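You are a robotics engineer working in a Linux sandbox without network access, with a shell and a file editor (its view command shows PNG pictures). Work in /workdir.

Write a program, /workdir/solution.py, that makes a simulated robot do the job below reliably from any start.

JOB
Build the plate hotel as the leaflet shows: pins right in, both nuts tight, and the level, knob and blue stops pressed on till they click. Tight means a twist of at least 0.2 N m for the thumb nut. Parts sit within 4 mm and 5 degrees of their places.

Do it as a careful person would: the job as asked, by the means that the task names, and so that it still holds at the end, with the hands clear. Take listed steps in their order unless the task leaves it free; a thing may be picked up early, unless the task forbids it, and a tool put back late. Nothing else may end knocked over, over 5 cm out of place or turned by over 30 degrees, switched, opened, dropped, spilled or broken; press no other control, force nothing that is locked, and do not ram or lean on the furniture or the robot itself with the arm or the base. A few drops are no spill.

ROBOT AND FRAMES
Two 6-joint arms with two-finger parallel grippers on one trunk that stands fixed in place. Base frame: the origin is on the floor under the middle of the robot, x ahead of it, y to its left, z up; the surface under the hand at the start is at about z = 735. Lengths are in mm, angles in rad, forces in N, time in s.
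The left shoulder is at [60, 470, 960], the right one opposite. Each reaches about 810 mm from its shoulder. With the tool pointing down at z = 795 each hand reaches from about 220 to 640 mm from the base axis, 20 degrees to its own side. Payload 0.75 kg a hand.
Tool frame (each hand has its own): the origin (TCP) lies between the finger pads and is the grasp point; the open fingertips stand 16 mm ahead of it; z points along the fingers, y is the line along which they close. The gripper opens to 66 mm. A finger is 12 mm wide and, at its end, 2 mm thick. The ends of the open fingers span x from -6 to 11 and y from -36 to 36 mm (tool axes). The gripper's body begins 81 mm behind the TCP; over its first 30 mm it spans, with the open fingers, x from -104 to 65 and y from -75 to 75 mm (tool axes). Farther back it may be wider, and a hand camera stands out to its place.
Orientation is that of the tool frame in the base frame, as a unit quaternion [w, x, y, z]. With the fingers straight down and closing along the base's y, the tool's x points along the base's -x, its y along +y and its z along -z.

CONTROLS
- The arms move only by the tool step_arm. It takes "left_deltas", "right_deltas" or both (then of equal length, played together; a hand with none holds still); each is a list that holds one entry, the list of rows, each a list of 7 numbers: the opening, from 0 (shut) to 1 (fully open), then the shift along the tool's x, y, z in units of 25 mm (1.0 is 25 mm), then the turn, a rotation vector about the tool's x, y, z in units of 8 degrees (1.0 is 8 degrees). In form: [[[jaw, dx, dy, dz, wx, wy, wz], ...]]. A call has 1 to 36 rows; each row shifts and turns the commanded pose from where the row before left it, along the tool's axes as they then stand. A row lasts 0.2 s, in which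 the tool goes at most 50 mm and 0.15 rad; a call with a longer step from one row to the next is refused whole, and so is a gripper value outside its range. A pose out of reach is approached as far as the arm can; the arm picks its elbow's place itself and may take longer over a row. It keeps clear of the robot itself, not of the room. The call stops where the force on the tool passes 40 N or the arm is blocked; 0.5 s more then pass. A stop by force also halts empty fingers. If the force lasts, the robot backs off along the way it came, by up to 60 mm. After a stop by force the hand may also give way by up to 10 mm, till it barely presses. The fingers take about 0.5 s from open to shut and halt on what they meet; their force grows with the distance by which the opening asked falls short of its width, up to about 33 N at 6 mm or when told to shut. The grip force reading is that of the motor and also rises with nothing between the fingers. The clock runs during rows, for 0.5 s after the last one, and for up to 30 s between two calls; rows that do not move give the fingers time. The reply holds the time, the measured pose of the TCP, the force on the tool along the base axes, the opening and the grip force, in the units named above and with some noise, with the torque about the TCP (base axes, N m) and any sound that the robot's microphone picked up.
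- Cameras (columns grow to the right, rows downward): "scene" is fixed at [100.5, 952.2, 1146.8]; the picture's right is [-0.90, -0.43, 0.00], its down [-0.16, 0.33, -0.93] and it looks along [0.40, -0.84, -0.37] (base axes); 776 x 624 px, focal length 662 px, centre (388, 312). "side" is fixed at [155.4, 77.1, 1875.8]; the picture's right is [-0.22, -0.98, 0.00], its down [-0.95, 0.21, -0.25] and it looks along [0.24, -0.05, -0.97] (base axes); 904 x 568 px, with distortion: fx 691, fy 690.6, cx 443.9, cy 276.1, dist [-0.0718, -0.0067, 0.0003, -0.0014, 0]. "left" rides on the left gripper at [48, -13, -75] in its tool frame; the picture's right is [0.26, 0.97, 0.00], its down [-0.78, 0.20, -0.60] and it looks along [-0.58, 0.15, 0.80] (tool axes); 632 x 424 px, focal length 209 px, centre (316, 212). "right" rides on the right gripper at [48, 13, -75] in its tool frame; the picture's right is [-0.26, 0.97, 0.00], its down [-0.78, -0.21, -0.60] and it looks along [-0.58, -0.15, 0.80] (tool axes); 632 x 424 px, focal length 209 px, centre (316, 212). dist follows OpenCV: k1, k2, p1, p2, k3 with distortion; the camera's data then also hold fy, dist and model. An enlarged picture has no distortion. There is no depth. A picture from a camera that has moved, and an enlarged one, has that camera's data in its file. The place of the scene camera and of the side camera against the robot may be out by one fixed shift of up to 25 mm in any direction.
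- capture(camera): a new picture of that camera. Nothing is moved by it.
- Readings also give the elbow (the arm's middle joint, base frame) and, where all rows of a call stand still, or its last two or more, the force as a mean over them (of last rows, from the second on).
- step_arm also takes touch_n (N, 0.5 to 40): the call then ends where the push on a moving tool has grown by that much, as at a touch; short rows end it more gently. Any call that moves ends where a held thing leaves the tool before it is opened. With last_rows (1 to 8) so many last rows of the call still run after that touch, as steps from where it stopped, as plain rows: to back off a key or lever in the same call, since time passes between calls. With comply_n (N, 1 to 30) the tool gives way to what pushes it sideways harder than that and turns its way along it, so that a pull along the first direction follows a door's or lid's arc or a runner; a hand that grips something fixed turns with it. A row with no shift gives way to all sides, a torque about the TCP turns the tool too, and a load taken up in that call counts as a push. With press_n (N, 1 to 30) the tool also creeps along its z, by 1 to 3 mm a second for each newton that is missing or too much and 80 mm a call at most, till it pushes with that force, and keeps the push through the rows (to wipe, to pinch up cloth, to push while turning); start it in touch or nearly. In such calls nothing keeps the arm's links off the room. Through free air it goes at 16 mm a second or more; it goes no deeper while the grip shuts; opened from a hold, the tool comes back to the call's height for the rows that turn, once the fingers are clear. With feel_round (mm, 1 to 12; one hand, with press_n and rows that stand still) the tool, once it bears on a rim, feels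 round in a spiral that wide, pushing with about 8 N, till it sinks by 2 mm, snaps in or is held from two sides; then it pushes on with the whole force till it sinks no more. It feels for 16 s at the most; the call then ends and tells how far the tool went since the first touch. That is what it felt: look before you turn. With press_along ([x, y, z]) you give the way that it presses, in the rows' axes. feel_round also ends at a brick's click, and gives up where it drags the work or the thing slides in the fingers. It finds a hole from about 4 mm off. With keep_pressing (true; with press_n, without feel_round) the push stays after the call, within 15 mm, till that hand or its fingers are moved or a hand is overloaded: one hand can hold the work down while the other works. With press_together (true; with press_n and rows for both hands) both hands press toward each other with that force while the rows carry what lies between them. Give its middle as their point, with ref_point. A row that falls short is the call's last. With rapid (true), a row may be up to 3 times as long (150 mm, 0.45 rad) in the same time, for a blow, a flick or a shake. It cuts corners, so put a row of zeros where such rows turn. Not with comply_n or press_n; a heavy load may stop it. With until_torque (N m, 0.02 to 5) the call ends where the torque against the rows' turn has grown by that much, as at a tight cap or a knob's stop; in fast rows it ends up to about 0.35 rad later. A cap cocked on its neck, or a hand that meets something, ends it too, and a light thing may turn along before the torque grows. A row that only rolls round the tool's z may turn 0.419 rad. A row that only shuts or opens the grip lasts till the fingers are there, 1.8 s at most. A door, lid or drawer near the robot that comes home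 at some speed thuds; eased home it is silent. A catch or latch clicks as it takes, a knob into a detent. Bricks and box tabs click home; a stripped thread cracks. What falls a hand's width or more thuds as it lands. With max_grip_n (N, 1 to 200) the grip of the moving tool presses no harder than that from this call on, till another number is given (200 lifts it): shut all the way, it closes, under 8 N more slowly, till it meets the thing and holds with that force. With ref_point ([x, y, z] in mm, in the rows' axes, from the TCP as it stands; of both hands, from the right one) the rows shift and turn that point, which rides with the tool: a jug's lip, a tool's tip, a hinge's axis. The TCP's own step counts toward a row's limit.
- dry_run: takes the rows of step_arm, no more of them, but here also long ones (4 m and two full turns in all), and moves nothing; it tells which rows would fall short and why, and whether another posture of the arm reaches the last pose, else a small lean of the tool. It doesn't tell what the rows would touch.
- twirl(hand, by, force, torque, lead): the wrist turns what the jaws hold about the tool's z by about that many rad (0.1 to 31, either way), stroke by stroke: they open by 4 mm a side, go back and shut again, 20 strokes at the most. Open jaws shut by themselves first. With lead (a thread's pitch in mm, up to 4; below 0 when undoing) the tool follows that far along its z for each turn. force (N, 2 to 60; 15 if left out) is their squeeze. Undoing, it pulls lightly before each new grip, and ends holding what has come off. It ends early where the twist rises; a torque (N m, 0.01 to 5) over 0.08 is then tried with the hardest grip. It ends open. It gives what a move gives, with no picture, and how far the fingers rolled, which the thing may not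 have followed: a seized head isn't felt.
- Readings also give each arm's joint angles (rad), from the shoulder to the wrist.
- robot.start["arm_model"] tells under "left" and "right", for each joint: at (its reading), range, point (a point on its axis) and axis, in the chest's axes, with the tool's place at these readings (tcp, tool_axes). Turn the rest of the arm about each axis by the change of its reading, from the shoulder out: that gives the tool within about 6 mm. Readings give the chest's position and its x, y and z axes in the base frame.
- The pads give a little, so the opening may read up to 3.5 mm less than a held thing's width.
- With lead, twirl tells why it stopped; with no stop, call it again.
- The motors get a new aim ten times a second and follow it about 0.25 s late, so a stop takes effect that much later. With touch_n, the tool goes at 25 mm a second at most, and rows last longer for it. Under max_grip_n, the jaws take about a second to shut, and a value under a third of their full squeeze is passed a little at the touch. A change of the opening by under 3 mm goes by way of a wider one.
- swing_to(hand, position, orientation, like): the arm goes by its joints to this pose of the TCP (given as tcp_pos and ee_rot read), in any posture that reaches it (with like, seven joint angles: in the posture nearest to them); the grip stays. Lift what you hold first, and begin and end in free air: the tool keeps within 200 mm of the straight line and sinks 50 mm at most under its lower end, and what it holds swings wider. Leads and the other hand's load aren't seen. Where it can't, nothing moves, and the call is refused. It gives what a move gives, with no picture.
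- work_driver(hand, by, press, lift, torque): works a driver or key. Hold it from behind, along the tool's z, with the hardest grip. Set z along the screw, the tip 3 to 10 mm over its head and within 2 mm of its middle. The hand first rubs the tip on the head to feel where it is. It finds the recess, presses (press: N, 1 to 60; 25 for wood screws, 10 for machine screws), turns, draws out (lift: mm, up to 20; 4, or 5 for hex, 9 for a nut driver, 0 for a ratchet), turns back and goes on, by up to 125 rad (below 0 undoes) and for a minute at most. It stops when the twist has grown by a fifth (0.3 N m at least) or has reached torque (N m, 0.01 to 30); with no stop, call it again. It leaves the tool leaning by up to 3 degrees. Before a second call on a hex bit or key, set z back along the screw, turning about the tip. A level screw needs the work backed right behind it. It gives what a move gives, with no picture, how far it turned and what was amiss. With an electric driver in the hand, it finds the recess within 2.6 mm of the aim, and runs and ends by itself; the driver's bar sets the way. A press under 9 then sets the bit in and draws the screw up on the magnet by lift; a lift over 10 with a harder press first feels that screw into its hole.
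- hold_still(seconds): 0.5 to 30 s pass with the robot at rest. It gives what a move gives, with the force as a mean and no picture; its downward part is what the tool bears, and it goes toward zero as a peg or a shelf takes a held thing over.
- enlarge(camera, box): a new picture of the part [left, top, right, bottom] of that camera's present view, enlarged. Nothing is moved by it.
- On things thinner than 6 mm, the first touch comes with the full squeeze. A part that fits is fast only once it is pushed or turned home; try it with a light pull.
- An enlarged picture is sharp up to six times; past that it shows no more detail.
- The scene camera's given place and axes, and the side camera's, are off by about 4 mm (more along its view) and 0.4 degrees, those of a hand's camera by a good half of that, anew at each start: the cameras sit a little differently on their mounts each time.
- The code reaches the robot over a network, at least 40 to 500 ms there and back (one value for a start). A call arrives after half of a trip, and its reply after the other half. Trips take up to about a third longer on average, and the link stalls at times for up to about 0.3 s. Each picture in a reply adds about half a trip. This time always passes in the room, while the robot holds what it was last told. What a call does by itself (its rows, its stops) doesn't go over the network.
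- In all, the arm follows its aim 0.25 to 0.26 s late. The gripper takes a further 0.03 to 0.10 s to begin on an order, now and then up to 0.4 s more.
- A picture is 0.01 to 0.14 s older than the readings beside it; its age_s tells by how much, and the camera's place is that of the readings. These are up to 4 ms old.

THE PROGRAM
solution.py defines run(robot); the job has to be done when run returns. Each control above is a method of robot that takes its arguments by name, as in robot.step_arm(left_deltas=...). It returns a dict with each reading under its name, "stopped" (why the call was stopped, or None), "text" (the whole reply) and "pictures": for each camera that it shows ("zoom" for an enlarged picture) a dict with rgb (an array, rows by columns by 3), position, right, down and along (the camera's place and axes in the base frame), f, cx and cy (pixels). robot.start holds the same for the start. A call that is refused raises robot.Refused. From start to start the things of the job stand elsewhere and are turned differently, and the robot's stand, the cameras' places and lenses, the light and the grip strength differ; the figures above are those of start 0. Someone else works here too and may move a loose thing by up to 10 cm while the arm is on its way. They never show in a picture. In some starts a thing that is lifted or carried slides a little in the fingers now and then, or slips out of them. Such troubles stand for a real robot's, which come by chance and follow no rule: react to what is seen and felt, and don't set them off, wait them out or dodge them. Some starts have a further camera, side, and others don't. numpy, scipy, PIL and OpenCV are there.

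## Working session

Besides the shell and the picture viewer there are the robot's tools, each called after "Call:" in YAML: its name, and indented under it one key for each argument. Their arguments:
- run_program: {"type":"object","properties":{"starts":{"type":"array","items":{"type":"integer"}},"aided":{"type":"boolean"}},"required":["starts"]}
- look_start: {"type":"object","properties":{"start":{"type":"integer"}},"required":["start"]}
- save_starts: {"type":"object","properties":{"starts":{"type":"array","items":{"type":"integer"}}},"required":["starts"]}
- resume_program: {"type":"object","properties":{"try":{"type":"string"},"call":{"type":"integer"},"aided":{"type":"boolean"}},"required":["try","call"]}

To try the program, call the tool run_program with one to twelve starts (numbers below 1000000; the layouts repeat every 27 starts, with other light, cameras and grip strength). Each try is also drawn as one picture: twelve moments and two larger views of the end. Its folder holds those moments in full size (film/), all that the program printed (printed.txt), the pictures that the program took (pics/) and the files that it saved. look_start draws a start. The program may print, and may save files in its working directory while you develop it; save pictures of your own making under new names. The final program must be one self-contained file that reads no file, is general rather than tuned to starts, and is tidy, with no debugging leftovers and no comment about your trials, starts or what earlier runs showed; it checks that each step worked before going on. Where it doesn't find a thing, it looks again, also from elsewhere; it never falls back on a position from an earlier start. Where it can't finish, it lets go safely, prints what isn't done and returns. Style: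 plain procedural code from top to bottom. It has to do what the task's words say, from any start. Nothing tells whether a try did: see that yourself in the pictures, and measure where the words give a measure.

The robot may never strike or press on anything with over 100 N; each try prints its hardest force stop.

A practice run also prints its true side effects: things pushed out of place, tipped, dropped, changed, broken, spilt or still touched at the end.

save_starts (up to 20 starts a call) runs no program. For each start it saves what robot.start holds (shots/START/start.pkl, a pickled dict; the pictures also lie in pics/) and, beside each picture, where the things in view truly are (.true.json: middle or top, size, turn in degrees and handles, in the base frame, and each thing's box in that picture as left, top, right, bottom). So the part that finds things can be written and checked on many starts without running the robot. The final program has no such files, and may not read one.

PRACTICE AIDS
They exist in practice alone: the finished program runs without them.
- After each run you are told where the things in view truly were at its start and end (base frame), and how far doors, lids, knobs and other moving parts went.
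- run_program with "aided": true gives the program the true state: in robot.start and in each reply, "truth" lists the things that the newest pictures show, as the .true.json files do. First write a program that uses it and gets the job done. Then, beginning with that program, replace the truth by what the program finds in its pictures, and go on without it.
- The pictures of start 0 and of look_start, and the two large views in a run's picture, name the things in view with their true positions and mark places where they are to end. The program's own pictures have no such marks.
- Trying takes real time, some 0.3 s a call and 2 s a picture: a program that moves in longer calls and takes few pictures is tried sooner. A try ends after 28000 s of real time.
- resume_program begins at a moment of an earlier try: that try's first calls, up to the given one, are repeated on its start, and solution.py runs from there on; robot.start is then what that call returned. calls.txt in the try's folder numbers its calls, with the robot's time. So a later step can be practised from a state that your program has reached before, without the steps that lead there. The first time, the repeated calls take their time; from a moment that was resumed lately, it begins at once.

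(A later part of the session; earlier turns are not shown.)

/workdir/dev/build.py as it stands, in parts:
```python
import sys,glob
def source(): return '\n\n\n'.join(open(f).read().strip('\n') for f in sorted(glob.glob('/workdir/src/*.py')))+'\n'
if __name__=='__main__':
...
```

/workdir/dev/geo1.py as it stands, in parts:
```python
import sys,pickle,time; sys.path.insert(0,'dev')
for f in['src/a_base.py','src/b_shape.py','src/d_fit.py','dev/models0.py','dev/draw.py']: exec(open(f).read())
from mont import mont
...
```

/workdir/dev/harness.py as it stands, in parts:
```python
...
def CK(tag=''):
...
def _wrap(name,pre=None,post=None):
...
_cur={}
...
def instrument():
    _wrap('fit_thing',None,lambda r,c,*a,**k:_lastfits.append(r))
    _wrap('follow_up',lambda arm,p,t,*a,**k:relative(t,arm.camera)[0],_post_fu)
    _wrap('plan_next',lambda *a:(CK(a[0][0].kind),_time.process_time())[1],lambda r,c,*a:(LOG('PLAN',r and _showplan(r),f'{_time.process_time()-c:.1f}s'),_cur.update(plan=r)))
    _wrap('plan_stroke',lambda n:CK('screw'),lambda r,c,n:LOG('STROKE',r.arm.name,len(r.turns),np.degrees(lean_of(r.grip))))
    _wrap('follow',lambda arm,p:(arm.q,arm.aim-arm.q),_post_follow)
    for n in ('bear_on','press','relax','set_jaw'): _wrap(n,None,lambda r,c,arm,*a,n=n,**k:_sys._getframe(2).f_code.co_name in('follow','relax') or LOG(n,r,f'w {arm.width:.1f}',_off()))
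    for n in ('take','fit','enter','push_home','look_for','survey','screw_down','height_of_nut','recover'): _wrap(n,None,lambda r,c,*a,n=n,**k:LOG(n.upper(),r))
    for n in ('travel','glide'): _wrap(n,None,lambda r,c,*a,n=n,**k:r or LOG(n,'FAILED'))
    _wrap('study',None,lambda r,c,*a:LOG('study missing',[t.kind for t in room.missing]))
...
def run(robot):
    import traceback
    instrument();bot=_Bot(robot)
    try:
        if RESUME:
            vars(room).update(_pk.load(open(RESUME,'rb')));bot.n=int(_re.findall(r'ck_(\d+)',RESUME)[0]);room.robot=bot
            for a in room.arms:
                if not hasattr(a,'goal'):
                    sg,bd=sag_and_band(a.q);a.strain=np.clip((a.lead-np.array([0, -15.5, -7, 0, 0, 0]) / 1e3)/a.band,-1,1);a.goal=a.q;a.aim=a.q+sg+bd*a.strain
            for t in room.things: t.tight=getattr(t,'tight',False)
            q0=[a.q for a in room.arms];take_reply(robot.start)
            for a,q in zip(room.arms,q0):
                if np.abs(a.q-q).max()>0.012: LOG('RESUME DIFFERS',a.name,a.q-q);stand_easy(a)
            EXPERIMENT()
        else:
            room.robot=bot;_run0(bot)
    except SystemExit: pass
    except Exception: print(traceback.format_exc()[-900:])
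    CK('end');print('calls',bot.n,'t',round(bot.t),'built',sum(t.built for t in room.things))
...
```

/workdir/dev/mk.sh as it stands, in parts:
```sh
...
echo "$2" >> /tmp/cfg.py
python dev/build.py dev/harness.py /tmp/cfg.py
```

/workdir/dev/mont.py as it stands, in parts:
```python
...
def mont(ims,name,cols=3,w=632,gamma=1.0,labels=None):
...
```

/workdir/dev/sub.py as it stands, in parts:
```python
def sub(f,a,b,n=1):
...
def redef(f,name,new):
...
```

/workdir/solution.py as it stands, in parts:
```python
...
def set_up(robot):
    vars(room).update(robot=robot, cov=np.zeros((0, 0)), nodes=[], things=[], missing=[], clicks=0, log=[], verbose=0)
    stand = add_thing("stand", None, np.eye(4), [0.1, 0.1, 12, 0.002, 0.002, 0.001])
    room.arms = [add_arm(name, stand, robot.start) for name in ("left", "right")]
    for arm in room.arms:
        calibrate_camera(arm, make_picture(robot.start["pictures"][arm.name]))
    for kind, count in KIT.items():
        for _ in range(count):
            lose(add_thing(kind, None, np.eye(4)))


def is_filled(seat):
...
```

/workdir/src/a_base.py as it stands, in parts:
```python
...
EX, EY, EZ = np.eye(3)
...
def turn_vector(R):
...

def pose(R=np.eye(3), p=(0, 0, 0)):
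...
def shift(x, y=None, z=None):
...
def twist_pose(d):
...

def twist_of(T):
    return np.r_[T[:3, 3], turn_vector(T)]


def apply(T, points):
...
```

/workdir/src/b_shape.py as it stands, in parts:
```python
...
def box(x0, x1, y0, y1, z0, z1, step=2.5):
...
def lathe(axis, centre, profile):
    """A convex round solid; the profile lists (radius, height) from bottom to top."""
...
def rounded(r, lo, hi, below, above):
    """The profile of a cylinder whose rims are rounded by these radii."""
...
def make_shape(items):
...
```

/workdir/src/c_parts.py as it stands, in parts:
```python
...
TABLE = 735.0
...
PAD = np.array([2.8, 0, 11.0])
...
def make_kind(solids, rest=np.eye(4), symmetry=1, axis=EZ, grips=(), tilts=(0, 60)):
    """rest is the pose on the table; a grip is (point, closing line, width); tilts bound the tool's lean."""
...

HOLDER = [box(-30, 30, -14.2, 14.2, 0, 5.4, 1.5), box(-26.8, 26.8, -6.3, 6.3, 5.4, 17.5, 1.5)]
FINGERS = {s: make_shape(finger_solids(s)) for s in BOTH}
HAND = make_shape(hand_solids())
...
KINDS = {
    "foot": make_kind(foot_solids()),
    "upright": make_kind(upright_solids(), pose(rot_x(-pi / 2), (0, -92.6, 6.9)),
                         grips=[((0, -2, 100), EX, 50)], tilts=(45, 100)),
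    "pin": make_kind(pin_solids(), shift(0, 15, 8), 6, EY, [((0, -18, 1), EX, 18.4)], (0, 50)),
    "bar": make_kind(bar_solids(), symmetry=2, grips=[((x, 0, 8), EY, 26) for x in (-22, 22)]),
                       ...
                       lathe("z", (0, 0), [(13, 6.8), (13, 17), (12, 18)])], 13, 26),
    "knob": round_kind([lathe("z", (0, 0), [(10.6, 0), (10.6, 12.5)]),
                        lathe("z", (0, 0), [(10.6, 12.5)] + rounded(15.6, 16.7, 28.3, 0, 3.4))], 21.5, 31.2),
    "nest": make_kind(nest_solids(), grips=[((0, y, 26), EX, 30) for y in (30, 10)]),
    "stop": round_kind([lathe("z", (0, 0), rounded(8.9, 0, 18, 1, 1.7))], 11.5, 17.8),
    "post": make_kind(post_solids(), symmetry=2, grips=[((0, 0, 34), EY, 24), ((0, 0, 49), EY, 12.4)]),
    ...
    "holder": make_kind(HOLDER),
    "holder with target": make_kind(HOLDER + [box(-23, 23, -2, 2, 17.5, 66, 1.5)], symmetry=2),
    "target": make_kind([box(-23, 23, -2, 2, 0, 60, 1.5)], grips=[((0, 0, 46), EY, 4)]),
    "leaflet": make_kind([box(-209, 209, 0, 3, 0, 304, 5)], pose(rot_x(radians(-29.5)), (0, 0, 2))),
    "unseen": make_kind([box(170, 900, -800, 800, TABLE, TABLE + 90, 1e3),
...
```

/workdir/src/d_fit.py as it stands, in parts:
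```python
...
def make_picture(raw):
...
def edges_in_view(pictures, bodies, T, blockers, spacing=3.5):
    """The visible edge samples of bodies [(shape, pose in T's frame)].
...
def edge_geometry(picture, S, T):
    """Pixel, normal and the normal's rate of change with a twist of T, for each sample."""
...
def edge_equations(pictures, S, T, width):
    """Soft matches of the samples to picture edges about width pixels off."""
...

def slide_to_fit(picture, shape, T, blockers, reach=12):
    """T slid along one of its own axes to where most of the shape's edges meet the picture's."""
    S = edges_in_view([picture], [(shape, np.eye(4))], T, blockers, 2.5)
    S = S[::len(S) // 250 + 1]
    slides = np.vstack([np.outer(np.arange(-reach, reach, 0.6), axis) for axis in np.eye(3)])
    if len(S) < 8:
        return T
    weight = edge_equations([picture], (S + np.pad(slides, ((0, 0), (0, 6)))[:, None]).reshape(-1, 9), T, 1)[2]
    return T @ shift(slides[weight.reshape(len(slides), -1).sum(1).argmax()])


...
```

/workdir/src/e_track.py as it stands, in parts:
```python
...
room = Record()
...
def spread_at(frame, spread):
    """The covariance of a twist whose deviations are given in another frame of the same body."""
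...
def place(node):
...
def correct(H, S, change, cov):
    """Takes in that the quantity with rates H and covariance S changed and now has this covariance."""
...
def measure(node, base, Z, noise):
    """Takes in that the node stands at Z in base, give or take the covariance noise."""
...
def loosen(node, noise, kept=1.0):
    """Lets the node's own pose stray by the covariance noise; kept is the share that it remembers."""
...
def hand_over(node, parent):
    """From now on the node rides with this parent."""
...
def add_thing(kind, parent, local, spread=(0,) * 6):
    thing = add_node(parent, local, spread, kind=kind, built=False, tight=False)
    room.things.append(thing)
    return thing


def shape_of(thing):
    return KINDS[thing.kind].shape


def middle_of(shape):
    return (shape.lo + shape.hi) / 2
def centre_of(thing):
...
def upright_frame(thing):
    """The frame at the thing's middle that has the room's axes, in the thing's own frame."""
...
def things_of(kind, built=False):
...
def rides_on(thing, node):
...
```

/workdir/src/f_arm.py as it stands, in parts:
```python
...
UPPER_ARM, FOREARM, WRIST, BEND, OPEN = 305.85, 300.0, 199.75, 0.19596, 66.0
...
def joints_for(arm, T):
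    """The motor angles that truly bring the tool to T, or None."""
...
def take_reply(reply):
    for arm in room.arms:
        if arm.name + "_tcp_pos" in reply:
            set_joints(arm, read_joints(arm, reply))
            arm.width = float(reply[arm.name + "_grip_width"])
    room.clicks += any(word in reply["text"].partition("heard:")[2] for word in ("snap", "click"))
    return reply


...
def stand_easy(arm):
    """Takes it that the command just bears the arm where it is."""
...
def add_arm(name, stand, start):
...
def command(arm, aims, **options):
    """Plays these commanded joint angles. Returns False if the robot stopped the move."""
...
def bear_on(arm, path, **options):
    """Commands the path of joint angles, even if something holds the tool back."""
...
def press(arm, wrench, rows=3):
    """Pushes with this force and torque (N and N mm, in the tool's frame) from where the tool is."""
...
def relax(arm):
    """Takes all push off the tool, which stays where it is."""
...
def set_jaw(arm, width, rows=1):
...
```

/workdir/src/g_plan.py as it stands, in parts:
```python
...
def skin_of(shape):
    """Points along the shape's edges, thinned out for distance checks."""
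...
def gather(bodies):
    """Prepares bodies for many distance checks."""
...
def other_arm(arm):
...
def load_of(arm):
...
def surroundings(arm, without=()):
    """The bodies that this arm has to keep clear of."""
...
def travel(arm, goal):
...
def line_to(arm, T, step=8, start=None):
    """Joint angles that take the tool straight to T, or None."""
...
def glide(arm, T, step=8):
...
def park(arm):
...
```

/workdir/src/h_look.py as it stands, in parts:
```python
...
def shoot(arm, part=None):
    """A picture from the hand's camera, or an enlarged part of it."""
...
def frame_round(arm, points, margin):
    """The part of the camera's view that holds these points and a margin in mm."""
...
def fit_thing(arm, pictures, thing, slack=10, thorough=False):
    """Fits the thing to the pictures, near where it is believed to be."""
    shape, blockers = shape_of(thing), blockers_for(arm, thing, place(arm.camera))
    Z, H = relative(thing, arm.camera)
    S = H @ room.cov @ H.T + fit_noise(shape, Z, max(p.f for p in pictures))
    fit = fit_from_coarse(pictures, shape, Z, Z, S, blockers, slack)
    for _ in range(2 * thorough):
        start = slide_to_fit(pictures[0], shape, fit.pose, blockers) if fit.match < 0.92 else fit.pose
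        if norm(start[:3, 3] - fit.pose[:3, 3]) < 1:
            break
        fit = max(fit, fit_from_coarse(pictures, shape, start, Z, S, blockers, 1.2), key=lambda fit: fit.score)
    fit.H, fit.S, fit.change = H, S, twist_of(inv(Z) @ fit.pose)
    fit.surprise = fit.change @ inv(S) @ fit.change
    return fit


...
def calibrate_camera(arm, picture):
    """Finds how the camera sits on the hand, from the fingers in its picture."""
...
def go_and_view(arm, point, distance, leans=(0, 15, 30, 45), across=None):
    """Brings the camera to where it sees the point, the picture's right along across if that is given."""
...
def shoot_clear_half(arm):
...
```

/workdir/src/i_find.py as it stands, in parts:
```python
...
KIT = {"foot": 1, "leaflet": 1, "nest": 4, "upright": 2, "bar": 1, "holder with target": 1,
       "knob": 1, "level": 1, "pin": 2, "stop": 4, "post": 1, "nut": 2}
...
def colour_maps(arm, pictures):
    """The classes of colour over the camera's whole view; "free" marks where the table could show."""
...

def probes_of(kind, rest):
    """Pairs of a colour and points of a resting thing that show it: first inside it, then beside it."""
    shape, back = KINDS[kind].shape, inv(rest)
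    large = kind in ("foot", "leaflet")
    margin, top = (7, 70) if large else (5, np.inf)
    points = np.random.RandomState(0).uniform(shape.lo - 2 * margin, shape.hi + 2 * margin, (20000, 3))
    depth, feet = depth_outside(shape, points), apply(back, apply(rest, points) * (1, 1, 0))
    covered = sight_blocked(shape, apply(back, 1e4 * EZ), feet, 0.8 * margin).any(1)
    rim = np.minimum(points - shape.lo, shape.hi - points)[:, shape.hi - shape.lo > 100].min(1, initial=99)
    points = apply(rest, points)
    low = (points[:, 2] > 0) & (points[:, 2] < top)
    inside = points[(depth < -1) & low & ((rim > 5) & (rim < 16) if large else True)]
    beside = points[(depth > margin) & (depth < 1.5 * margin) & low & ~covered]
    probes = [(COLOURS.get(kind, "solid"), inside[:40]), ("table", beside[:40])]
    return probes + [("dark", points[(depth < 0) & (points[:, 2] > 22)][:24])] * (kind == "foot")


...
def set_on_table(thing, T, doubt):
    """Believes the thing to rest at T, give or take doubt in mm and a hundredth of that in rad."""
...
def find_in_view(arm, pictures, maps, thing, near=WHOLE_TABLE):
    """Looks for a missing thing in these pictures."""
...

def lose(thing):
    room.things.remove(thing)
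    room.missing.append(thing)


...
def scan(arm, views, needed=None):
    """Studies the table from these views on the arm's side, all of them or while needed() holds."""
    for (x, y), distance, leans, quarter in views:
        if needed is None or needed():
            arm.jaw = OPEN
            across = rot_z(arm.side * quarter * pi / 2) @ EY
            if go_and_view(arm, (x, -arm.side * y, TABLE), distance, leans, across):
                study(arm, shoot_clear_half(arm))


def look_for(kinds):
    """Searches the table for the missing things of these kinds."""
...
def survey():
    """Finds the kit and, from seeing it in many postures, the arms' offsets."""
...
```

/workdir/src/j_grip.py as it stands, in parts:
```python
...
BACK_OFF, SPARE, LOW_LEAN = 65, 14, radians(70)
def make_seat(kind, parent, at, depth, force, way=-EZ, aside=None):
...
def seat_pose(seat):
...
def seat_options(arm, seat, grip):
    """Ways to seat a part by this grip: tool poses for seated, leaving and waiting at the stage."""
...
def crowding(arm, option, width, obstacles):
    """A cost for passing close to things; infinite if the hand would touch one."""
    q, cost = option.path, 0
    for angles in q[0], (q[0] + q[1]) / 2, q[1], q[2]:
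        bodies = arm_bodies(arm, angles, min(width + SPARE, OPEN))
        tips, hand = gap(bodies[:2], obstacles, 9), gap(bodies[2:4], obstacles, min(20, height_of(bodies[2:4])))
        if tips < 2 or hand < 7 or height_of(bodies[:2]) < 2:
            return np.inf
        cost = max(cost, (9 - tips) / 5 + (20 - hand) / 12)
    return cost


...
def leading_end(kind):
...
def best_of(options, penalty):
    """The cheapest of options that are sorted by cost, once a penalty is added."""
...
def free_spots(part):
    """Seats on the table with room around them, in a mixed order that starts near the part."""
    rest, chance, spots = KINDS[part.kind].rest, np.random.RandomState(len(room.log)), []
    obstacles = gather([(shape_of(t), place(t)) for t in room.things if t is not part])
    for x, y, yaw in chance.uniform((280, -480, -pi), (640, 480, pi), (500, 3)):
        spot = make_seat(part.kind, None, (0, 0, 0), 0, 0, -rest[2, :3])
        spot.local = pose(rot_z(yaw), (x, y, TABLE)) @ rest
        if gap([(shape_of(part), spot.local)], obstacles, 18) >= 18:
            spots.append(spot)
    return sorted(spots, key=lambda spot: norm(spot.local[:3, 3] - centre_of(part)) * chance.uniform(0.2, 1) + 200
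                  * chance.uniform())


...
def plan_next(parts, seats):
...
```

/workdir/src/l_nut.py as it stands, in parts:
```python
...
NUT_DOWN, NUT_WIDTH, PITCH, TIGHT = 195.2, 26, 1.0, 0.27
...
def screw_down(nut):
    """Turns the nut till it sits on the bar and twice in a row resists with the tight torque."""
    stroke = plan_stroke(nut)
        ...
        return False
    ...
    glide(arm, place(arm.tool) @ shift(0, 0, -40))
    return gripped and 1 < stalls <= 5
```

```bash
cd /workdir; grep -e FELT -e SEEN -e reply -e "see knob" runs/027*/log.txt | cut -c1-330
```

```text
[527 879]   see knob True moved [2.  0.6 2.3] 2.2 n 97 0.96/66/10 0.98/70/8 0.99/70/7
[533 885]   see knob True moved [-0.3 -0.3  0.1] 0.2 n 92 0.92/63/2 0.92/63/1 0.93/63/0
[536 890]  see knob True moved [-0.  0. -0.] 0.1 n 92 0.90/61/0 0.90/61/0 0.90/62/0
[539 893]  see knob True moved [-0.  0. -0.] 0.0 n 92 0.92/63/0 0.92/63/0 0.92/63/0
[547 914]     reply step_arm stopped in row 1 (left hand): it sank and bears again, or is held from two sides; the commanded pose is now the measured one ['the left tool went since the first touch: [-4.4, 3.6, -11.1]', 'stopped in row 1 (left hand): it sank and bears again, or is held from two sides; the commanded pose is now th
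[547 914]  FELT [2. 0. 0.] 4 off [-0.6 -4.2  2.7] rot [-0.1  2.1 -0.1] w 30.3 F [-3.  2.  0.] Mz 0.01
[549 914]  see knob True moved [-0.3  0.3  0.1] 7.9 n 91 0.57/40/3 0.91/59/6 0.91/59/1
[549 914]  SEEN off [-1.7 -2.6  2.7] rot [ 0.2 -6.2 -0.1] w 30.3 F [-3.  2.  0.] Mz 0.01
[553 917]  see knob True moved [ 0. -0. -0.] 0.4 n 88 0.92/59/1 0.76/47/5 0.93/61/0
[557 926]     reply step_arm stopped in row 1 (left hand): it sank and bears again, or is held from two sides; the commanded pose is now the measured one ['the left tool went since the first touch: [-3.9, 0.0, -12.0]', 'heard: snap', 'stopped in row 1 (left hand): it sank and bears again, or is held from two sides; the commanded
[557 926]  FELT [-2.  0.  0.] 4 off [-2.1 -2.4  1.6] rot [-0.5  2.7 -0.3] w 30.3 F [ 2. -2. -0.] Mz 0.08
[559 926]  see knob True moved [-0.2  0.1 -0. ] 1.4 n 88 0.90/57/2 0.81/52/4 0.92/62/0
[559 926]  SEEN off [-1.7 -2.3  1.2] rot [-0.4  1.1 -0.5] w 30.3 F [ 2. -2. -0.] Mz 0.08
[561 930]        reply step_arm None ['heard: pop']
[563 930]  see knob True moved [ 0.1 -0.1 -0. ] 0.6 n 91 0.95/62/1 0.92/62/0 0.89/59/0
[569 944]     reply step_arm stopped in row 1 (left hand): it sank and bears again, or is held from two sides; the commanded pose is now the measured one ['the left tool went since the first touch: [-4.8, 0.8, -6.8]', 'stopped in row 1 (left hand): it sank and bears again, or is held from two sides; the commanded pose is now the
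[569 944]  FELT [0. 2. 0.] 6 off [ 0.1 -2.2  7. ] rot [-0.1  0.5  0.1] w 30.2 F [-1. -0. -2.] Mz -0.01
[571 944]  see knob True moved [ 0.1  0.1 -0.2] 13.3 n 91 0.53/37/3 0.76/46/5 0.96/58/1
[571 944]  SEEN off [-1.9 -2.4  6.5] rot [  0.1 -13.   -0.1] w 30.2 F [-1. -0. -2.] Mz -0.01
[574 946]  see knob True moved [ 0. -0. -0.] 0.0 n 80 0.99/57/0 0.99/57/0 0.99/57/0
[575 956]     reply step_arm stopped in row 1 (left hand): it sank and bears again, or is held from two sides; the commanded pose is now the measured one ['the left tool went since the first touch: [4.4, 1.5, -3.5]', 'heard: snap', 'stopped in row 1 (left hand): it sank and bears again, or is held from two sides; the commanded p
[575 956]  FELT [ 0. -2.  0.] 6 off [-3.2  3.4  1.2] rot [ 0.3 -9.7  0.6] w 30.3 F [ 2. -1.  4.] Mz 0.03
[577 956]  see knob True moved [-0.1 -0.   0.2] 7.2 n 82 0.76/54/13 0.94/60/5 0.95/61/1
[577 956]  SEEN off [-0.6 -2.9  1.3] rot [-0.3 -2.2  1.6] w 30.3 F [ 2. -1.  4.] Mz 0.03
[579 960]        reply step_arm None ['heard: pop']
[581 960]  see knob True moved [ 0.1 -0.1 -0.1] 0.2 n 86 0.99/62/1 0.98/62/0 0.99/63/0
[589 986]     reply step_arm None ['the left tool went since the first touch: [2.9, -0.6, -0.4]']
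[589 986]  FELT [0. 0. 0.] 3 off [ 1.1  4.5 12.6] rot [-0.2  0.8  0.4] w 30.0 F [0. 0. 4.] Mz 0.01
[591 986]  see knob True moved [-0.1  0.1 -0. ] 2.2 n 83 0.90/56/3 0.98/59/1 0.96/58/0
[591 986]  SEEN off [ 1.2  6.8 12.7] rot [ 0.5 -1.5  0.1] w 30.0 F [0. 0. 4.] Mz 0.01
[595 989]  see knob True moved [ 0. -0.  0.] 0.0 n 83 0.94/58/0 0.94/57/0 0.94/57/0
[599 1000]     reply step_arm stopped in row 1 (left hand): it sank and bears again, or is held from two sides; the commanded pose is now the measured one ['the left tool went since the first touch: [-5.3, 3.2, -10.9]', 'stopped in row 1 (left hand): it sank and bears again, or is held from two sides; the commanded pose is now t
[599 1000]  FELT [1.5 1.5 0. ] 3 off [-2.3 -2.9  2.5] rot [0.  0.8 0.1] w 30.0 F [ 0. -1.  2.] Mz -0.04
[601 1000]  see knob True moved [ 0. -0. -0.] 0.0 n 83 0.95/59/0 0.95/58/0 0.95/58/0
[601 1000]  SEEN off [-1.4 -2.7  2. ] rot [ 0.5  0.5 -0. ] w 30.0 F [ 0. -1.  2.] Mz -0.04
```

```bash
cd /workdir; python - <<'E'
import json,glob,cv2,sys,numpy as np
sys.path.insert(0,'dev')
from mont import mont
ims=[];lab=[]
for s in sorted(glob.glob('shots/*'),key=lambda s:int(s.split('/')[1])):
    for cam in ('scene',):
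        f=f'{s}/pics/000_{cam}.true.json'
        try: d=json.load(open(f))
        except: continue
        for t in (d if isinstance(d,list) else d['things']):
            if t['name']=='camera target' and 'box' in t:
                b=t['box'];cx,cy=(b[0]+b[2])//2,(b[1]+b[3])//2
                im=cv2.imread(f.replace('.true.json','.png'))[max(cy-30,0):cy+30,max(cx-30,0):cx+30,::-1]
                ims.append(cv2.resize(im,(150,150),interpolation=cv2.INTER_CUBIC));lab.append(f"{s[6:]}:{t['yaw']:.0f}")
mont(ims,'v/a.png',cols=9,w=150,labels=lab)
E
ls v pics data | head -60
```

```text
data:
survey11.pkl
survey15.pkl
survey19.pkl
survey23.pkl
survey3.pkl
survey8.pkl

pics:

v:
a.png
b.png
```

View /workdir/v/a.png

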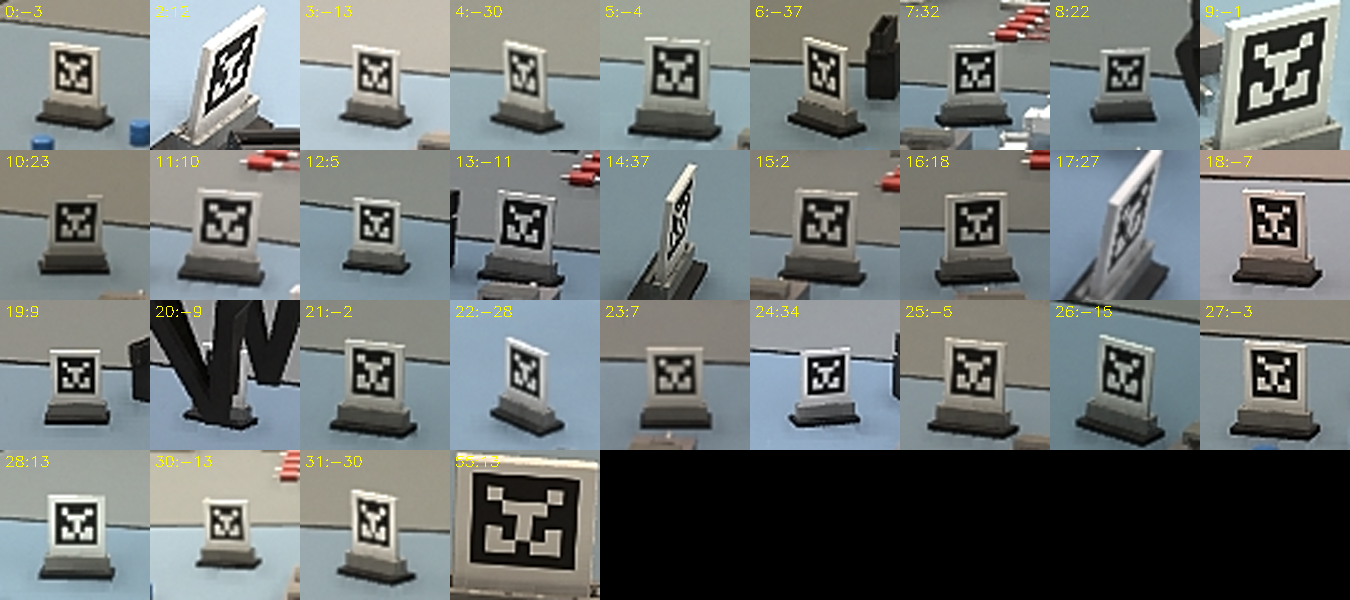

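```bash
cd /workdir; python - <<'E'
import json,numpy as np
for s in (0,2,9,14,17,55):
    c=json.load(open(f'shots/{s}/pics/000_scene.json'))['position']
    d=json.load(open(f'shots/{s}/pics/000_scene.true.json'))
    t=[t for t in (d if isinstance(d,list) else d['things']) if t['name']=='camera target'][0]
    a=np.radians(t['yaw']);print(s,c,t['centre'],t['yaw'],'side',np.sign((np.array(c)-t['centre'])@[-np.sin(a),np.cos(a),0]))
E
python - <<'E'
import cv2,glob,sys
sys.path.insert(0,'/workdir/dev')
from mont import mont
print(sorted(glob.glob('/workdir/runs/00[5-9]*/pics/*zoom.png'))[:5])
im=cv2.imread('/workdir/runs/023_start3/pics/'+sorted(f.split('/')[-1] for f in glob.glob('/workdir/runs/023_start3/pics/*left.png'))[0])
cv2.imwrite('/workdir/v/a.png',cv2.resize(cv2.rotate(im[:280,280:],cv2.ROTATE_180),None,fx=3,fy=3,interpolation=cv2.INTER_CUBIC))
E
```

```text
0 [100.5, 952.2, 1146.8] [675.0, -259.0, 771.0] -3.0 side 1.0
2 [-27.2, -925.2, 1241.4] [517.0, -513.0, 771.0] 12.0 side -1.0
9 [13.6, -941.6, 1143.6] [464.0, -468.0, 771.0] -1.0 side -1.0
14 [23.0, -1309.0, 1335.2] [693.0, -514.0, 771.0] 37.0 side -1.0
17 [66.8, -940.3, 1272.8] [570.0, -507.0, 771.0] 27.0 side -1.0
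55 [695.8, -943.7, 1135.8] [590.0, -393.0, 771.0] 13.0 side -1.0
[]
```

View /workdir/v/a.png

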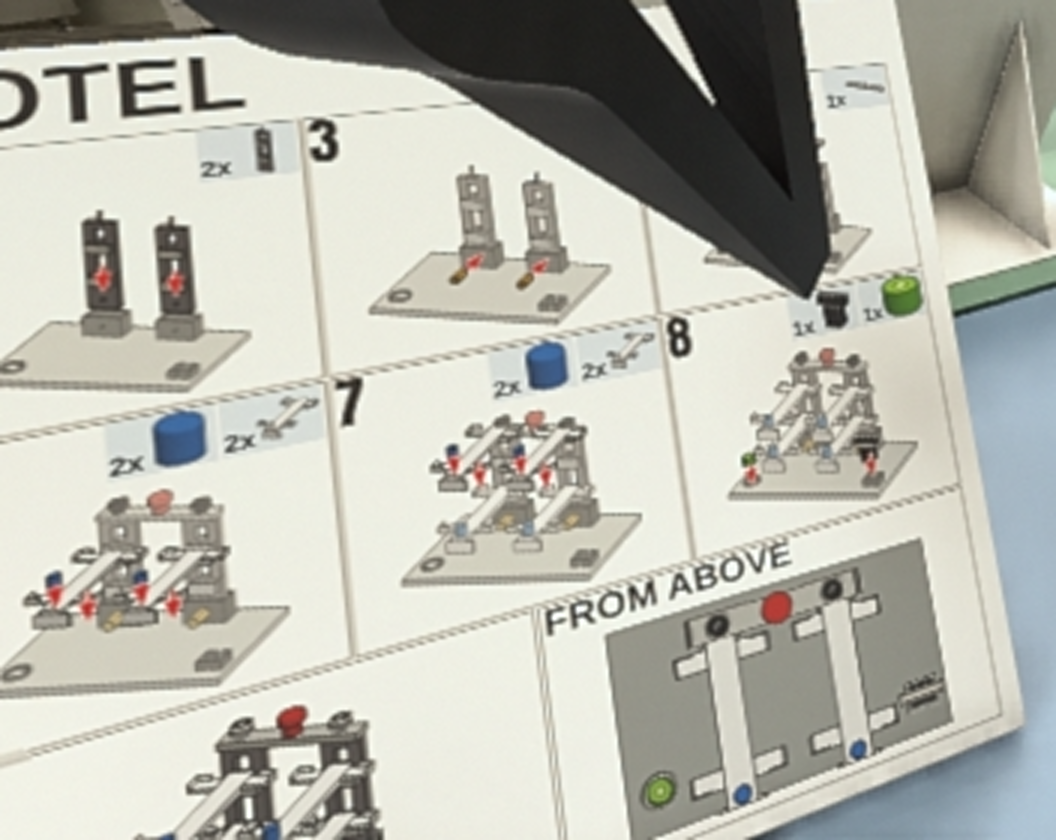

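```bash
cd /workdir; python - <<'E'
exec(open('/workdir/dev/sub.py').read())
# ---- parts
sub('src/c_parts.py','''[lathe("z", (0, 0), [(10.6, 0), (10.6, 12.5)]),
                        lathe("z", (0, 0), [(10.6, 12.5)] + rounded(15.6, 16.7, 28.3, 0, 3.4))], 21.5, 31.2)''','''[lathe("z", (0, 0), [(10.9, 0), (10.9, 12.8)]),
                        lathe("z", (0, 0), [(10.9, 12.8)] + rounded(16, 17.1, 29, 0, 3.5))], 22, 32)''')
sub('src/c_parts.py','rounded(8.9, 0, 18, 1, 1.7))], 11.5, 17.8)','rounded(9, 0, 18, 1, 1.7))], 11.5, 18)')
sub('src/c_parts.py','''HOLDER = [box(-30, 30, -14.2, 14.2, 0, 5.4, 1.5), box(-26.8, 26.8, -6.3, 6.3, 5.4, 17.5, 1.5)]
''','''HOLDER = [box(-30, 30, -14.2, 14.2, -6, -0.6, 1.5), box(-26.8, 26.8, -6.3, 6.3, -0.6, 11.5, 1.5)]
TARGET_IN_HOLDER = make_shape(HOLDER + [box(-23, 23, -2, 2, 11.5, 60, 1.5)])
''')
sub('src/c_parts.py','''    "holder with target": make_kind(HOLDER + [box(-23, 23, -2, 2, 17.5, 66, 1.5)], symmetry=2),
    "target": make_kind([box(-23, 23, -2, 2, 0, 60, 1.5)], grips=[((0, 0, 46), EY, 4)]),
''','''    "target": make_kind([box(-23, 23, -2, 2, 0, 60, 1.5)], shift(0, 0, 6), 2, grips=[((0, 0, 46), EY, 4)]),
''')
# ---- things carry their shape
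sub('src/e_track.py','kind=kind, built=False, tight=False)','kind=kind, shape=KINDS[kind].shape, built=False, tight=False)')
sub('src/e_track.py','''def shape_of(thing):
    return KINDS[thing.kind].shape


''','''def body_of(thing):
    return thing.shape, place(thing)


''')
import re,glob
for f in glob.glob('/workdir/src/*.py')+['/workdir/dev/harness.py']:
    s=open(f).read()
    s=re.sub(r'\(shape_of\((\w+)\), place\(\1\)\)',r'body_of(\1)',s)
    s=re.sub(r'shape_of\(([\w.]+)\)',r'\1.shape',s)
    open(f,'w').write(s)
sub('src/i_find.py','"holder with target"','"target"',0)
sub('src/i_find.py','''def probes_of(kind, rest):
    """Pairs of a colour and points of a resting thing that show it: first inside it, then beside it."""
    shape, back = KINDS[kind].shape, inv(rest)''','''def probes_of(thing, rest):
    """Pairs of a colour and points of a resting thing that show it: first inside it, then beside it."""
    kind, shape, back = thing.kind, thing.shape, inv(rest)''')
sub('src/i_find.py','probes_of(kind, rest)\n','probes_of(thing, rest)\n')
sub('src/z_run.py','''            lose(add_thing(kind, None, np.eye(4)))
''','''            lose(add_thing(kind, None, np.eye(4)))
    next(t for t in room.missing if t.kind == "target").shape = TARGET_IN_HOLDER
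''')
# ---- sounds
sub('src/f_arm.py','''    room.clicks += any(word in reply["text"].partition("heard:")[2] for word in ("snap", "click"))
''','''    room.heard += reply["text"].partition("heard:")[2].partition("\\n")[0]
''')
sub('src/z_run.py','clicks=0','heard=""')
# ---- sliding search with given moves
redef('src/d_fit.py','slide_to_fit','''
def slide_to_fit(picture, shape, T, blockers, spread):
    """T slid to where most of the shape's edges meet the picture's.

    It slides along its own axes, and along the twist by which the covariance spread moves it most.
    """
    S = edges_in_view([picture], [(shape, np.eye(4))], T, blockers, 2.5)
    S = S[::len(S) // 150 + 1]
    if len(S) < 8:
        return T
    J = edge_geometry(picture, S, T)[2]
    rates, twists = np.linalg.eig(spread @ J.T @ J / len(S))
    loosest = twists[:, rates.real.argmax()].real
    loosest = loosest / np.percentile(np.abs(J @ loosest), 80)
    moves = [shift(axis * d) for axis in np.eye(3) for d in np.arange(-12, 12, 0.6)]
    moves += [screw_pose(loosest * d) for d in np.arange(-45, 45, 1.2)]
    rows = np.vstack([np.c_[apply(M, S[:, :3]), S[:, 3:6] @ M[:3, :3].T, S[:, 6:]] for M in moves])
    return T @ moves[edge_equations([picture], rows, T, 1)[2].reshape(len(moves), -1).sum(1).argmax()]
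''')
sub('src/a_base.py','''def twist_of(T):''','''def screw_pose(d):
    """The pose that a steady motion by the twist d ends in."""
    return np.linalg.matrix_power(twist_pose(d / 64), 64)


def twist_of(T):''')
sub('src/h_look.py','''        start = slide_to_fit(pictures[0], shape, fit.pose, blockers) if fit.match < 0.92 else fit.pose
        if norm(start[:3, 3] - fit.pose[:3, 3]) < 1:''','''        start = slide_to_fit(pictures[0], shape, fit.pose, blockers, S) if fit.match < 0.92 else fit.pose
        if np.abs(apply(start, [shape.lo, shape.hi]) - apply(fit.pose, [shape.lo, shape.hi])).max() < 1:''')
E
cat > src/k_work.py <<'E'
# ---------------------------------------------------------------- keeping track of things that stray

def look_over(arm, points, margin):
    """The camera's whole view and, if the points fill little of it, an enlargement of them."""
    part = frame_round(arm, points, margin)
    return [shoot(arm)] + ([] if part is None else [shoot(arm, part)])


def play_of(thing):
    """The covariance by which the thing may stray without being noticed."""
    if thing.parent is None:
        return spread_at(upright_frame(thing), [1.5, 1.5, 0.05, 0.001, 0.001, 0.015])
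    if any(thing.parent is arm.tool for arm in room.arms):
        return spread_at(inv(thing.local) @ shift(PAD), [1.5, 0.1, 1.5, 0.006, 0.06, 0.006])
    return spread_at(shift(leading_end(thing.kind)), [0.4, 0.4, 0.6, 0.015, 0.015, 0.015])


def follow_up(arm, pictures, thing, least=0.6):
    """Observes a thing that may have strayed, and takes it to have strayed no more than it must."""
    before, fits = room.cov, []
    for scale in (0.08, 1, 3.5):
        room.cov = before.copy()
        for loose in [t for t in room.things if rides_on(thing, t) and t is not thing] + [thing]:
            loosen(loose, play_of(loose) * scale ** 2)
        fit = fit_thing(arm, pictures, thing, thorough=scale > 1)
        if fit.count < 12 and scale < 1:
            room.cov = before
            return None
        if fit.match >= least and fit.surprise < 25:
            fits.append((fit, room.cov))
    for fit, room.cov in fits:
        if fit.score > 0.95 * max(other.score for other, _ in fits):
            correct(fit.H, fit.S, fit.change, fit.cov)
            return True
    room.cov = before
    return False


def look_at(arm, thing, margin=12):
    """Whether the thing shows about where it is believed to be; None if that is out of sight."""
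    return follow_up(arm, look_over(arm, apply(place(thing), skin_of(thing.shape)), margin), thing)


def look_again(arm, thing):
    """Looks for a thing that has just been missed: where it was, then on the table round that."""
    middle = centre_of(thing)
    for distance, leans in (200, (0, 15, 30, 45)), (330, (0, 15, 30)), (260, (30, 45)):
        if go_and_view(arm, middle, distance, leans):
            if thing in room.things and look_at(arm, thing):
                return True
            if not thing.built and thing in room.things:
                lose(thing)
            if thing in room.missing:
                pictures = shoot_clear_half(arm)
                if find_in_view(arm, pictures, colour_maps(arm, pictures), thing, (*middle[:2], 170)):
                    return True
    if thing in room.things:
        lose(thing)
    return False


# ---------------------------------------------------------------- taking a part

def steer(arm, goal, point=PAD, tolerance=0.7, tries=3):
    """Brings the tool to the goal, till this point of it is within the tolerance."""
    for _ in range(tries):
        if norm(apply(goal, point) - apply(place(arm.tool), point)) > tolerance and not glide(arm, goal):
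            return False
    return True


def holds(arm, width):
    return max(width - 5, 1.2) < arm.width < width + 4


def close_on(arm, part, grip, width):
    """Shuts the fingers; they centre and square the part between them."""
    set_jaw(arm, 0)
    if not holds(arm, width):
        return False
    if part.shape is TARGET_IN_HOLDER:
        add_thing("holder", None, place(part))
        part.shape = KINDS["target"].shape
    hand_over(part, arm.tool)
    part.built = False
    pads = inv(part.local) @ shift(PAD)
    loosen(part, spread_at(pads, [0.3, 2.5, 0.3, 0.04, 0.01, 0.06]))
    measure(part, arm.tool, inv(grip), spread_at(pads, [30, 0.15, 30, 0.006, 1, 0.006]))
    return True


def let_go(arm, width):
    """Opens the fingers, leaves what they held where it is and backs away."""
    set_jaw(arm, min(width + SPARE - 2, OPEN))
    return any(glide(arm, place(arm.tool) @ shift(0, 0, -distance)) for distance in (50, 30))


def grasp(plan, approach):
    """Grips the part where it is, coming by these joint angles."""
    arm, part = plan.arm, plan.part
    park(other_arm(arm))
    arm.jaw = min(plan.width + SPARE, OPEN)
    if not travel(arm, approach):
        return False
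    if not look_at(arm, part):
        look_again(arm, part)
        return False
    grip = plan.pick.symmetry @ plan.grip
    goal = place(part) @ grip
    if glide(arm, goal @ shift(0, 0, -12), 14) and steer(arm, goal, PAD, 1.2) and close_on(arm, part, grip, plan.width):
        return True
    let_go(arm, plan.width)
    return False


def take(plan):
    if not grasp(plan, plan.pick.path[1]):
        return False
    glide(plan.arm, shift(0, 0, 45) @ place(plan.arm.tool))
    look_at(plan.arm, plan.part, 8)
    return True


# ---------------------------------------------------------------- fitting a part

SNAP_FITS = "knob", "stop", "level"


def tool_at(plan, offset):
    """The tool's pose that holds the part at this offset from its seat."""
    return seat_pose(plan.seat) @ shift(offset) @ plan.put.symmetry @ inv(plan.part.local @ plan.pick.symmetry)


def offset_of(plan):
    """Where the part's leading end is, from where it belongs."""
    tip = leading_end(plan.part.kind)
    return apply(inv(seat_pose(plan.seat)) @ place(plan.part), tip) - tip


def still_out(plan):
    return -offset_of(plan) @ plan.seat.way


def way_in_hand(plan):
    return (inv(place(plan.arm.tool)) @ seat_pose(plan.seat))[:3, :3] @ plan.seat.way


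def has_snapped():
    return max(room.heard.rfind("snap"), room.heard.rfind("click")) > room.heard.rfind("pop")


def has_entered(plan):
    return still_out(plan) < plan.seat.depth - 3 and norm(np.cross(offset_of(plan), plan.seat.way)) < 6


def is_home(plan):
    home = seat_pose(plan.seat) @ plan.put.symmetry @ inv(plan.pick.symmetry)
    tilt = turn_vector(inv(home) @ place(plan.part)) * (1 - np.abs(plan.seat.way) * (len(KINDS[plan.seat.kind].turns) > 2))
    return norm(offset_of(plan)) < 4 and still_out(plan) < 2.5 and norm(tilt) < radians(6)


def look_at_fit(plan):
    """Looks at the part's leading end and at the mouth of its seat. False if either isn't there."""
    arm, part, seat = plan.arm, plan.part, plan.seat
    tip = leading_end(part.kind)
    points = [apply(place(part), tip), apply(seat_pose(seat), tip - seat.depth * seat.way)]
    pictures = look_over(arm, points, np.clip(norm(part.shape.hi - part.shape.lo) / 1.5, 22, 34))
    return False not in [follow_up(arm, pictures, thing) for thing in (part, seat.parent)]


def search_pattern(way):
    """Offsets across the way, from the middle outward."""
    a, b = [axis for axis in np.eye(3) if axis @ way == 0]
    rings = (0, 2), (1.2, 5), (2.3, 5)
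    return [r * (a * cos(2.4 * k + r) + b * sin(2.4 * k + r)) for r, count in rings for k in range(count)]


def sink_to_mouth(plan, aside):
    """Brings the part just short of the mouth in short steps, so that no joint turns back."""
    seat, corrections = plan.seat, 0
    for _ in range(6):
        above = still_out(plan) - seat.depth
        corrections += above < 4.5
        if corrections > 2 or (corrections and norm(np.cross(offset_of(plan) - aside, seat.way)) < 0.7):
            break
        height = min(above - 0.3, max(3.5, 0.55 * above))
        glide(plan.arm, tool_at(plan, aside - seat.way * (seat.depth + height)))


def enter(plan, aside, feel):
    """Tries to bring the part's leading end into the mouth of its seat, if need be by feel."""
    arm, seat = plan.arm, plan.seat
    glide(arm, tool_at(plan, aside - seat.way * (seat.depth + 11)))
    look_at_fit(plan)
    sink_to_mouth(plan, aside)
    if holds(arm, plan.width):
        bear_on(arm, line_to(arm, tool_at(plan, aside - seat.way * (seat.depth - 7)), 2.5) or [arm.q])
        if not has_entered(plan):
            relax(arm)
            if feel:
                command(arm, [arm.aim], press_n=4, feel_round=4, press_along=way_in_hand(plan).tolist())
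                stand_easy(arm)
        look_at_fit(plan)


def push_home(plan):
    """Slides the entered part to the end of its way and presses it there, a snap fit till it clicks."""
    arm, seat = plan.arm, plan.seat
    snaps = seat.kind in SNAP_FITS
    bear_on(arm, line_to(arm, tool_at(plan, seat.way * 2), 5) or [arm.q])
    for newtons in (8, 13, 18, 23, 27) if snaps else (seat.force,):
        if not (snaps and has_snapped()):
            force = way_in_hand(plan) * newtons
            press(arm, np.r_[force, np.cross(PAD, force)])
    relax(arm)
    look_at_fit(plan)
    return has_snapped() if snaps else is_home(plan)


def insert(plan):
    """Brings the held part home from the stage, or from where it already is in its seat."""
    room.heard = ""
    for count, aside in enumerate(search_pattern(plan.seat.way)):
        if count or not has_entered(plan):
            enter(plan, aside, count % 2 and len(KINDS[plan.seat.kind].turns) == 24)
        if not holds(plan.arm, plan.width):
            return False
        if has_entered(plan) and push_home(plan):
            return True
    for offset in -plan.seat.way * (plan.seat.depth + 8), plan.seat.stage:
        glide(plan.arm, tool_at(plan, offset))
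    return False


def carry(plan):
    """Takes the held part to the stage of its seat."""
    for _ in range(3):
        stage = joints_for(plan.arm, tool_at(plan, plan.seat.stage))
        arrived = stage is not None and travel(plan.arm, stage)
        if arrived or not holds(plan.arm, plan.width):
            break
    return arrived and holds(plan.arm, plan.width)


def release(plan):
    """Leaves the part in its seat, and looks whether it stays there."""
    arm, part, seat = plan.arm, plan.part, plan.seat
    hand_over(part, seat.parent)
    part.built, part.plan = seat.parent is not None, plan
    home = seat.local @ plan.put.symmetry @ inv(plan.pick.symmetry)
    if part.built:
        loosen(part, play_of(part))
        measure(part, seat.parent, home, play_of(part))
    else:
        set_on_table(part, shift(*part.local[:2, 3] - home[:2, 3], 0) @ home, 3)
    let_go(arm, plan.width)
    if not look_at(arm, part):
        look_again(arm, part)


def set_down(plan):
    """Lowers the held part onto its spot on the table."""
    arm, way = plan.arm, plan.seat.way
    look_at(arm, plan.part, 8)
    steer(arm, tool_at(plan, -4 * way))
    bear_on(arm, line_to(arm, tool_at(plan, 3 * way), 3) or [arm.q])
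    relax(arm)
    release(plan)


def give_up(plan):
    """Gets rid of a part that did not go in: puts it on the table, or looks where it has fallen."""
    arm, part = plan.arm, plan.part
    room.letdowns += [plan.pick.poses[0], plan.put.poses[0]]
    obstacles, grip = gather(surroundings(arm)), inv(part.local @ plan.pick.symmetry)
    for plan.seat in free_spots(part) if holds(arm, plan.width) else ():
        plan.put = best_of(seat_options(arm, plan.seat, grip), lambda option: crowding(arm, option, plan.width, obstacles))
        if plan.put and carry(plan):
            return set_down(plan)
        if not holds(arm, plan.width):
            break
    hand_over(part, None)
    part.local[2, 3] = TABLE
    lose(part)
    let_go(arm, plan.width)
    look_again(arm, part)


def move_part(plan):
    """Takes a part to its seat, or to a spot on the table."""
    if not take(plan):
        room.letdowns.append(plan.pick.poses[0])
    elif not carry(plan):
        give_up(plan)
    elif plan.seat.parent is None:
        set_down(plan)
    elif (look_at_fit(plan) or look_at_fit(plan)) and insert(plan):
        release(plan)
    else:
        give_up(plan)


def press_in_again(part):
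    """Grips a part that is in its seat and pushes it home once more."""
    plan = part.plan
    approach = joints_for(plan.arm, place(part) @ plan.pick.symmetry @ plan.grip @ shift(0, 0, -50))
    if approach is not None and grasp(plan, approach):
        (release if insert(plan) else give_up)(plan)
E
cat > src/z_run.py <<'E'
# ---------------------------------------------------------------- the job

def set_up(robot):
    vars(room).update(robot=robot, cov=np.zeros((0, 0)), nodes=[], things=[], missing=[], heard="", letdowns=[],
                      chance=np.random.RandomState(0), verbose=0)
    stand = add_thing("stand", None, np.eye(4), [0.1, 0.1, 12, 0.002, 0.002, 0.001])
    room.arms = [add_arm(name, stand, robot.start) for name in ("left", "right")]
    for arm in room.arms:
        calibrate_camera(arm, make_picture(robot.start["pictures"][arm.name]))
    for kind, count in KIT.items():
        for _ in range(count):
            lose(add_thing(kind, None, np.eye(4)))
    next(t for t in room.missing if t.kind == "target").shape = TARGET_IN_HOLDER


def part_in(seat):
    return next((t for t in things_of(seat.kind, True)
                 if t.parent is seat.parent and norm(t.local[:3, 3] - seat.local[:3, 3]) < 25), None)


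def is_done(part):
    """Whether a part that has been put in needs no more work."""
    return part.tight if part.kind == "nut" else part.kind in SNAP_FITS or is_home(part.plan)


def fill(seats):
    """Fits a part into each of the seats. Returns whether that worked."""
    kind = seats[0].kind
    for _ in range(8 * len(seats)):
        unfinished = [part for part in map(part_in, seats) if part and not is_done(part)]
        empty = [seat for seat in seats if not part_in(seat)]
        if unfinished:
            (screw_down if kind == "nut" else press_in_again)(unfinished[0])
        elif empty:
            look_for([kind])
            plan = things_of(kind) and plan_next(things_of(kind), empty)
            if not plan:
                return False
            move_part(plan)
        else:
            return True
    return False


def steps():
    """The leaflet's steps: for each a name and the seats to fill."""
    foot = things_of("foot")[0]
    yield "uprights", [make_seat("upright", foot, (x, 75.8, 14), 40, 8) for x in (-60, 60)]
    pins = [make_seat("pin", foot, (x, 61.8, 34), 29, 8, EY) for x in (-60, 60)]
    yield "pins", pins
    yield "tie bar", [make_seat("bar", foot, (0, 75.8, 199.2), 23, 5)]
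    uprights = things_of("upright", True)
    yield "thumb nuts", [make_seat("nut", upright, (0, 0, NUT_DOWN + 6.8), 6, 3) for upright in uprights]
    yield "knob", [make_seat("knob", things_of("bar", True)[0], (0, 0, 10), 12, 20)]
    for pin in things_of("pin", True):
        press_in_again(pin)
    yield "pins", pins
    for name, height in ("lower", 49.9), ("upper", 120.2):
        yield name + " nests", [make_seat("nest", u, (0, -94.1, height), 21.8, 4, aside=-25 * EY) for u in uprights]
        yield name + " stops", [make_seat("stop", nest, (0, -74.6, 29.8), 10, 20) for nest in things_of("nest", True)]
    yield "post", [make_seat("post", foot, (138, -59.8, 14), 16, 10)]
    yield "level", [make_seat("level", foot, (-135.3, -59.8, 14), 6, 20)]
    yield "camera target", [make_seat("target", things_of("post", True)[0], (0, 0, 44), 14, 4)]


def build():
    for name, seats in steps():
        if not fill(seats):
            print("Not done:", name, "and the steps after it.")
            return


def run(robot):
    set_up(robot)
    survey()
    build()
    for arm in room.arms:
        park(arm)
E
python - <<'E'
exec(open('/workdir/dev/sub.py').read())
sub('src/j_grip.py','rest, chance, spots = KINDS[part.kind].rest, np.random.RandomState(len(room.log)), []','rest, chance, spots = KINDS[part.kind].rest, room.chance, []')
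sub('src/j_grip.py','''        cost = max(cost, (9 - tips) / 5 + (20 - hand) / 12)
    return cost''','''        cost = max(cost, (9 - tips) / 5 + (20 - hand) / 12)
    misses = [twist_of(inv(T) @ option.poses[0]) for T in room.letdowns]
    return cost + sum(0.8 for miss in misses if norm(miss[:3]) < 15 and norm(miss[3:]) < 0.4)''')
sub('src/j_grip.py','''"""A cost for passing close to things; infinite if the hand would touch one."""''','''"""A cost for passing close to things, infinite if the hand would touch one, and for poses that have failed."""''')
sub('src/l_nut.py','    return gripped and 1 < stalls <= 5','    nut.tight = gripped and 1 < stalls <= 5')
sub('src/i_find.py','''            arm.jaw = OPEN
''','''            arm.jaw = arm.jaw if load_of(arm) else OPEN
''')
sub('src/i_find.py','''def lose(thing):
''','''def lose(thing):
    thing.built = False
''')
sub('dev/harness.py',"('take','fit','enter','push_home','look_for','survey','screw_down','height_of_nut','recover')","('take','grasp','carry','insert','push_home','look_for','look_again','survey','screw_down','height_of_nut','give_up','press_in_again','is_done','release')")
sub('dev/harness.py',"            for t in room.things: t.tight=getattr(t,'tight',False)\n","""            for t in room.things+room.missing:
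                t.shape=TARGET_IN_HOLDER if t.kind=='target' and len(t.shape.corners)>1 else KINDS[t.kind].shape
""")
sub('dev/harness.py',"    _wrap('follow',lambda","    _wrap('press_in_again',lambda p:(CK('again'),_cur.update(plan=p.plan)))\n    _wrap('follow',lambda")
E
grep -n "in room.things\|in room.missing\|\.remove(" src/*.py | grep -v "for " 
```

```text
src/i_find.py:145:            room.missing.remove(thing)
src/i_find.py:153:    room.things.remove(thing)
src/i_find.py:203:    room.things.remove(unseen)
src/k_work.py:49:            if thing in room.things and look_at(arm, thing):
src/k_work.py:51:            if not thing.built and thing in room.things:
src/k_work.py:53:            if thing in room.missing:
src/k_work.py:57:    if thing in room.things:
```

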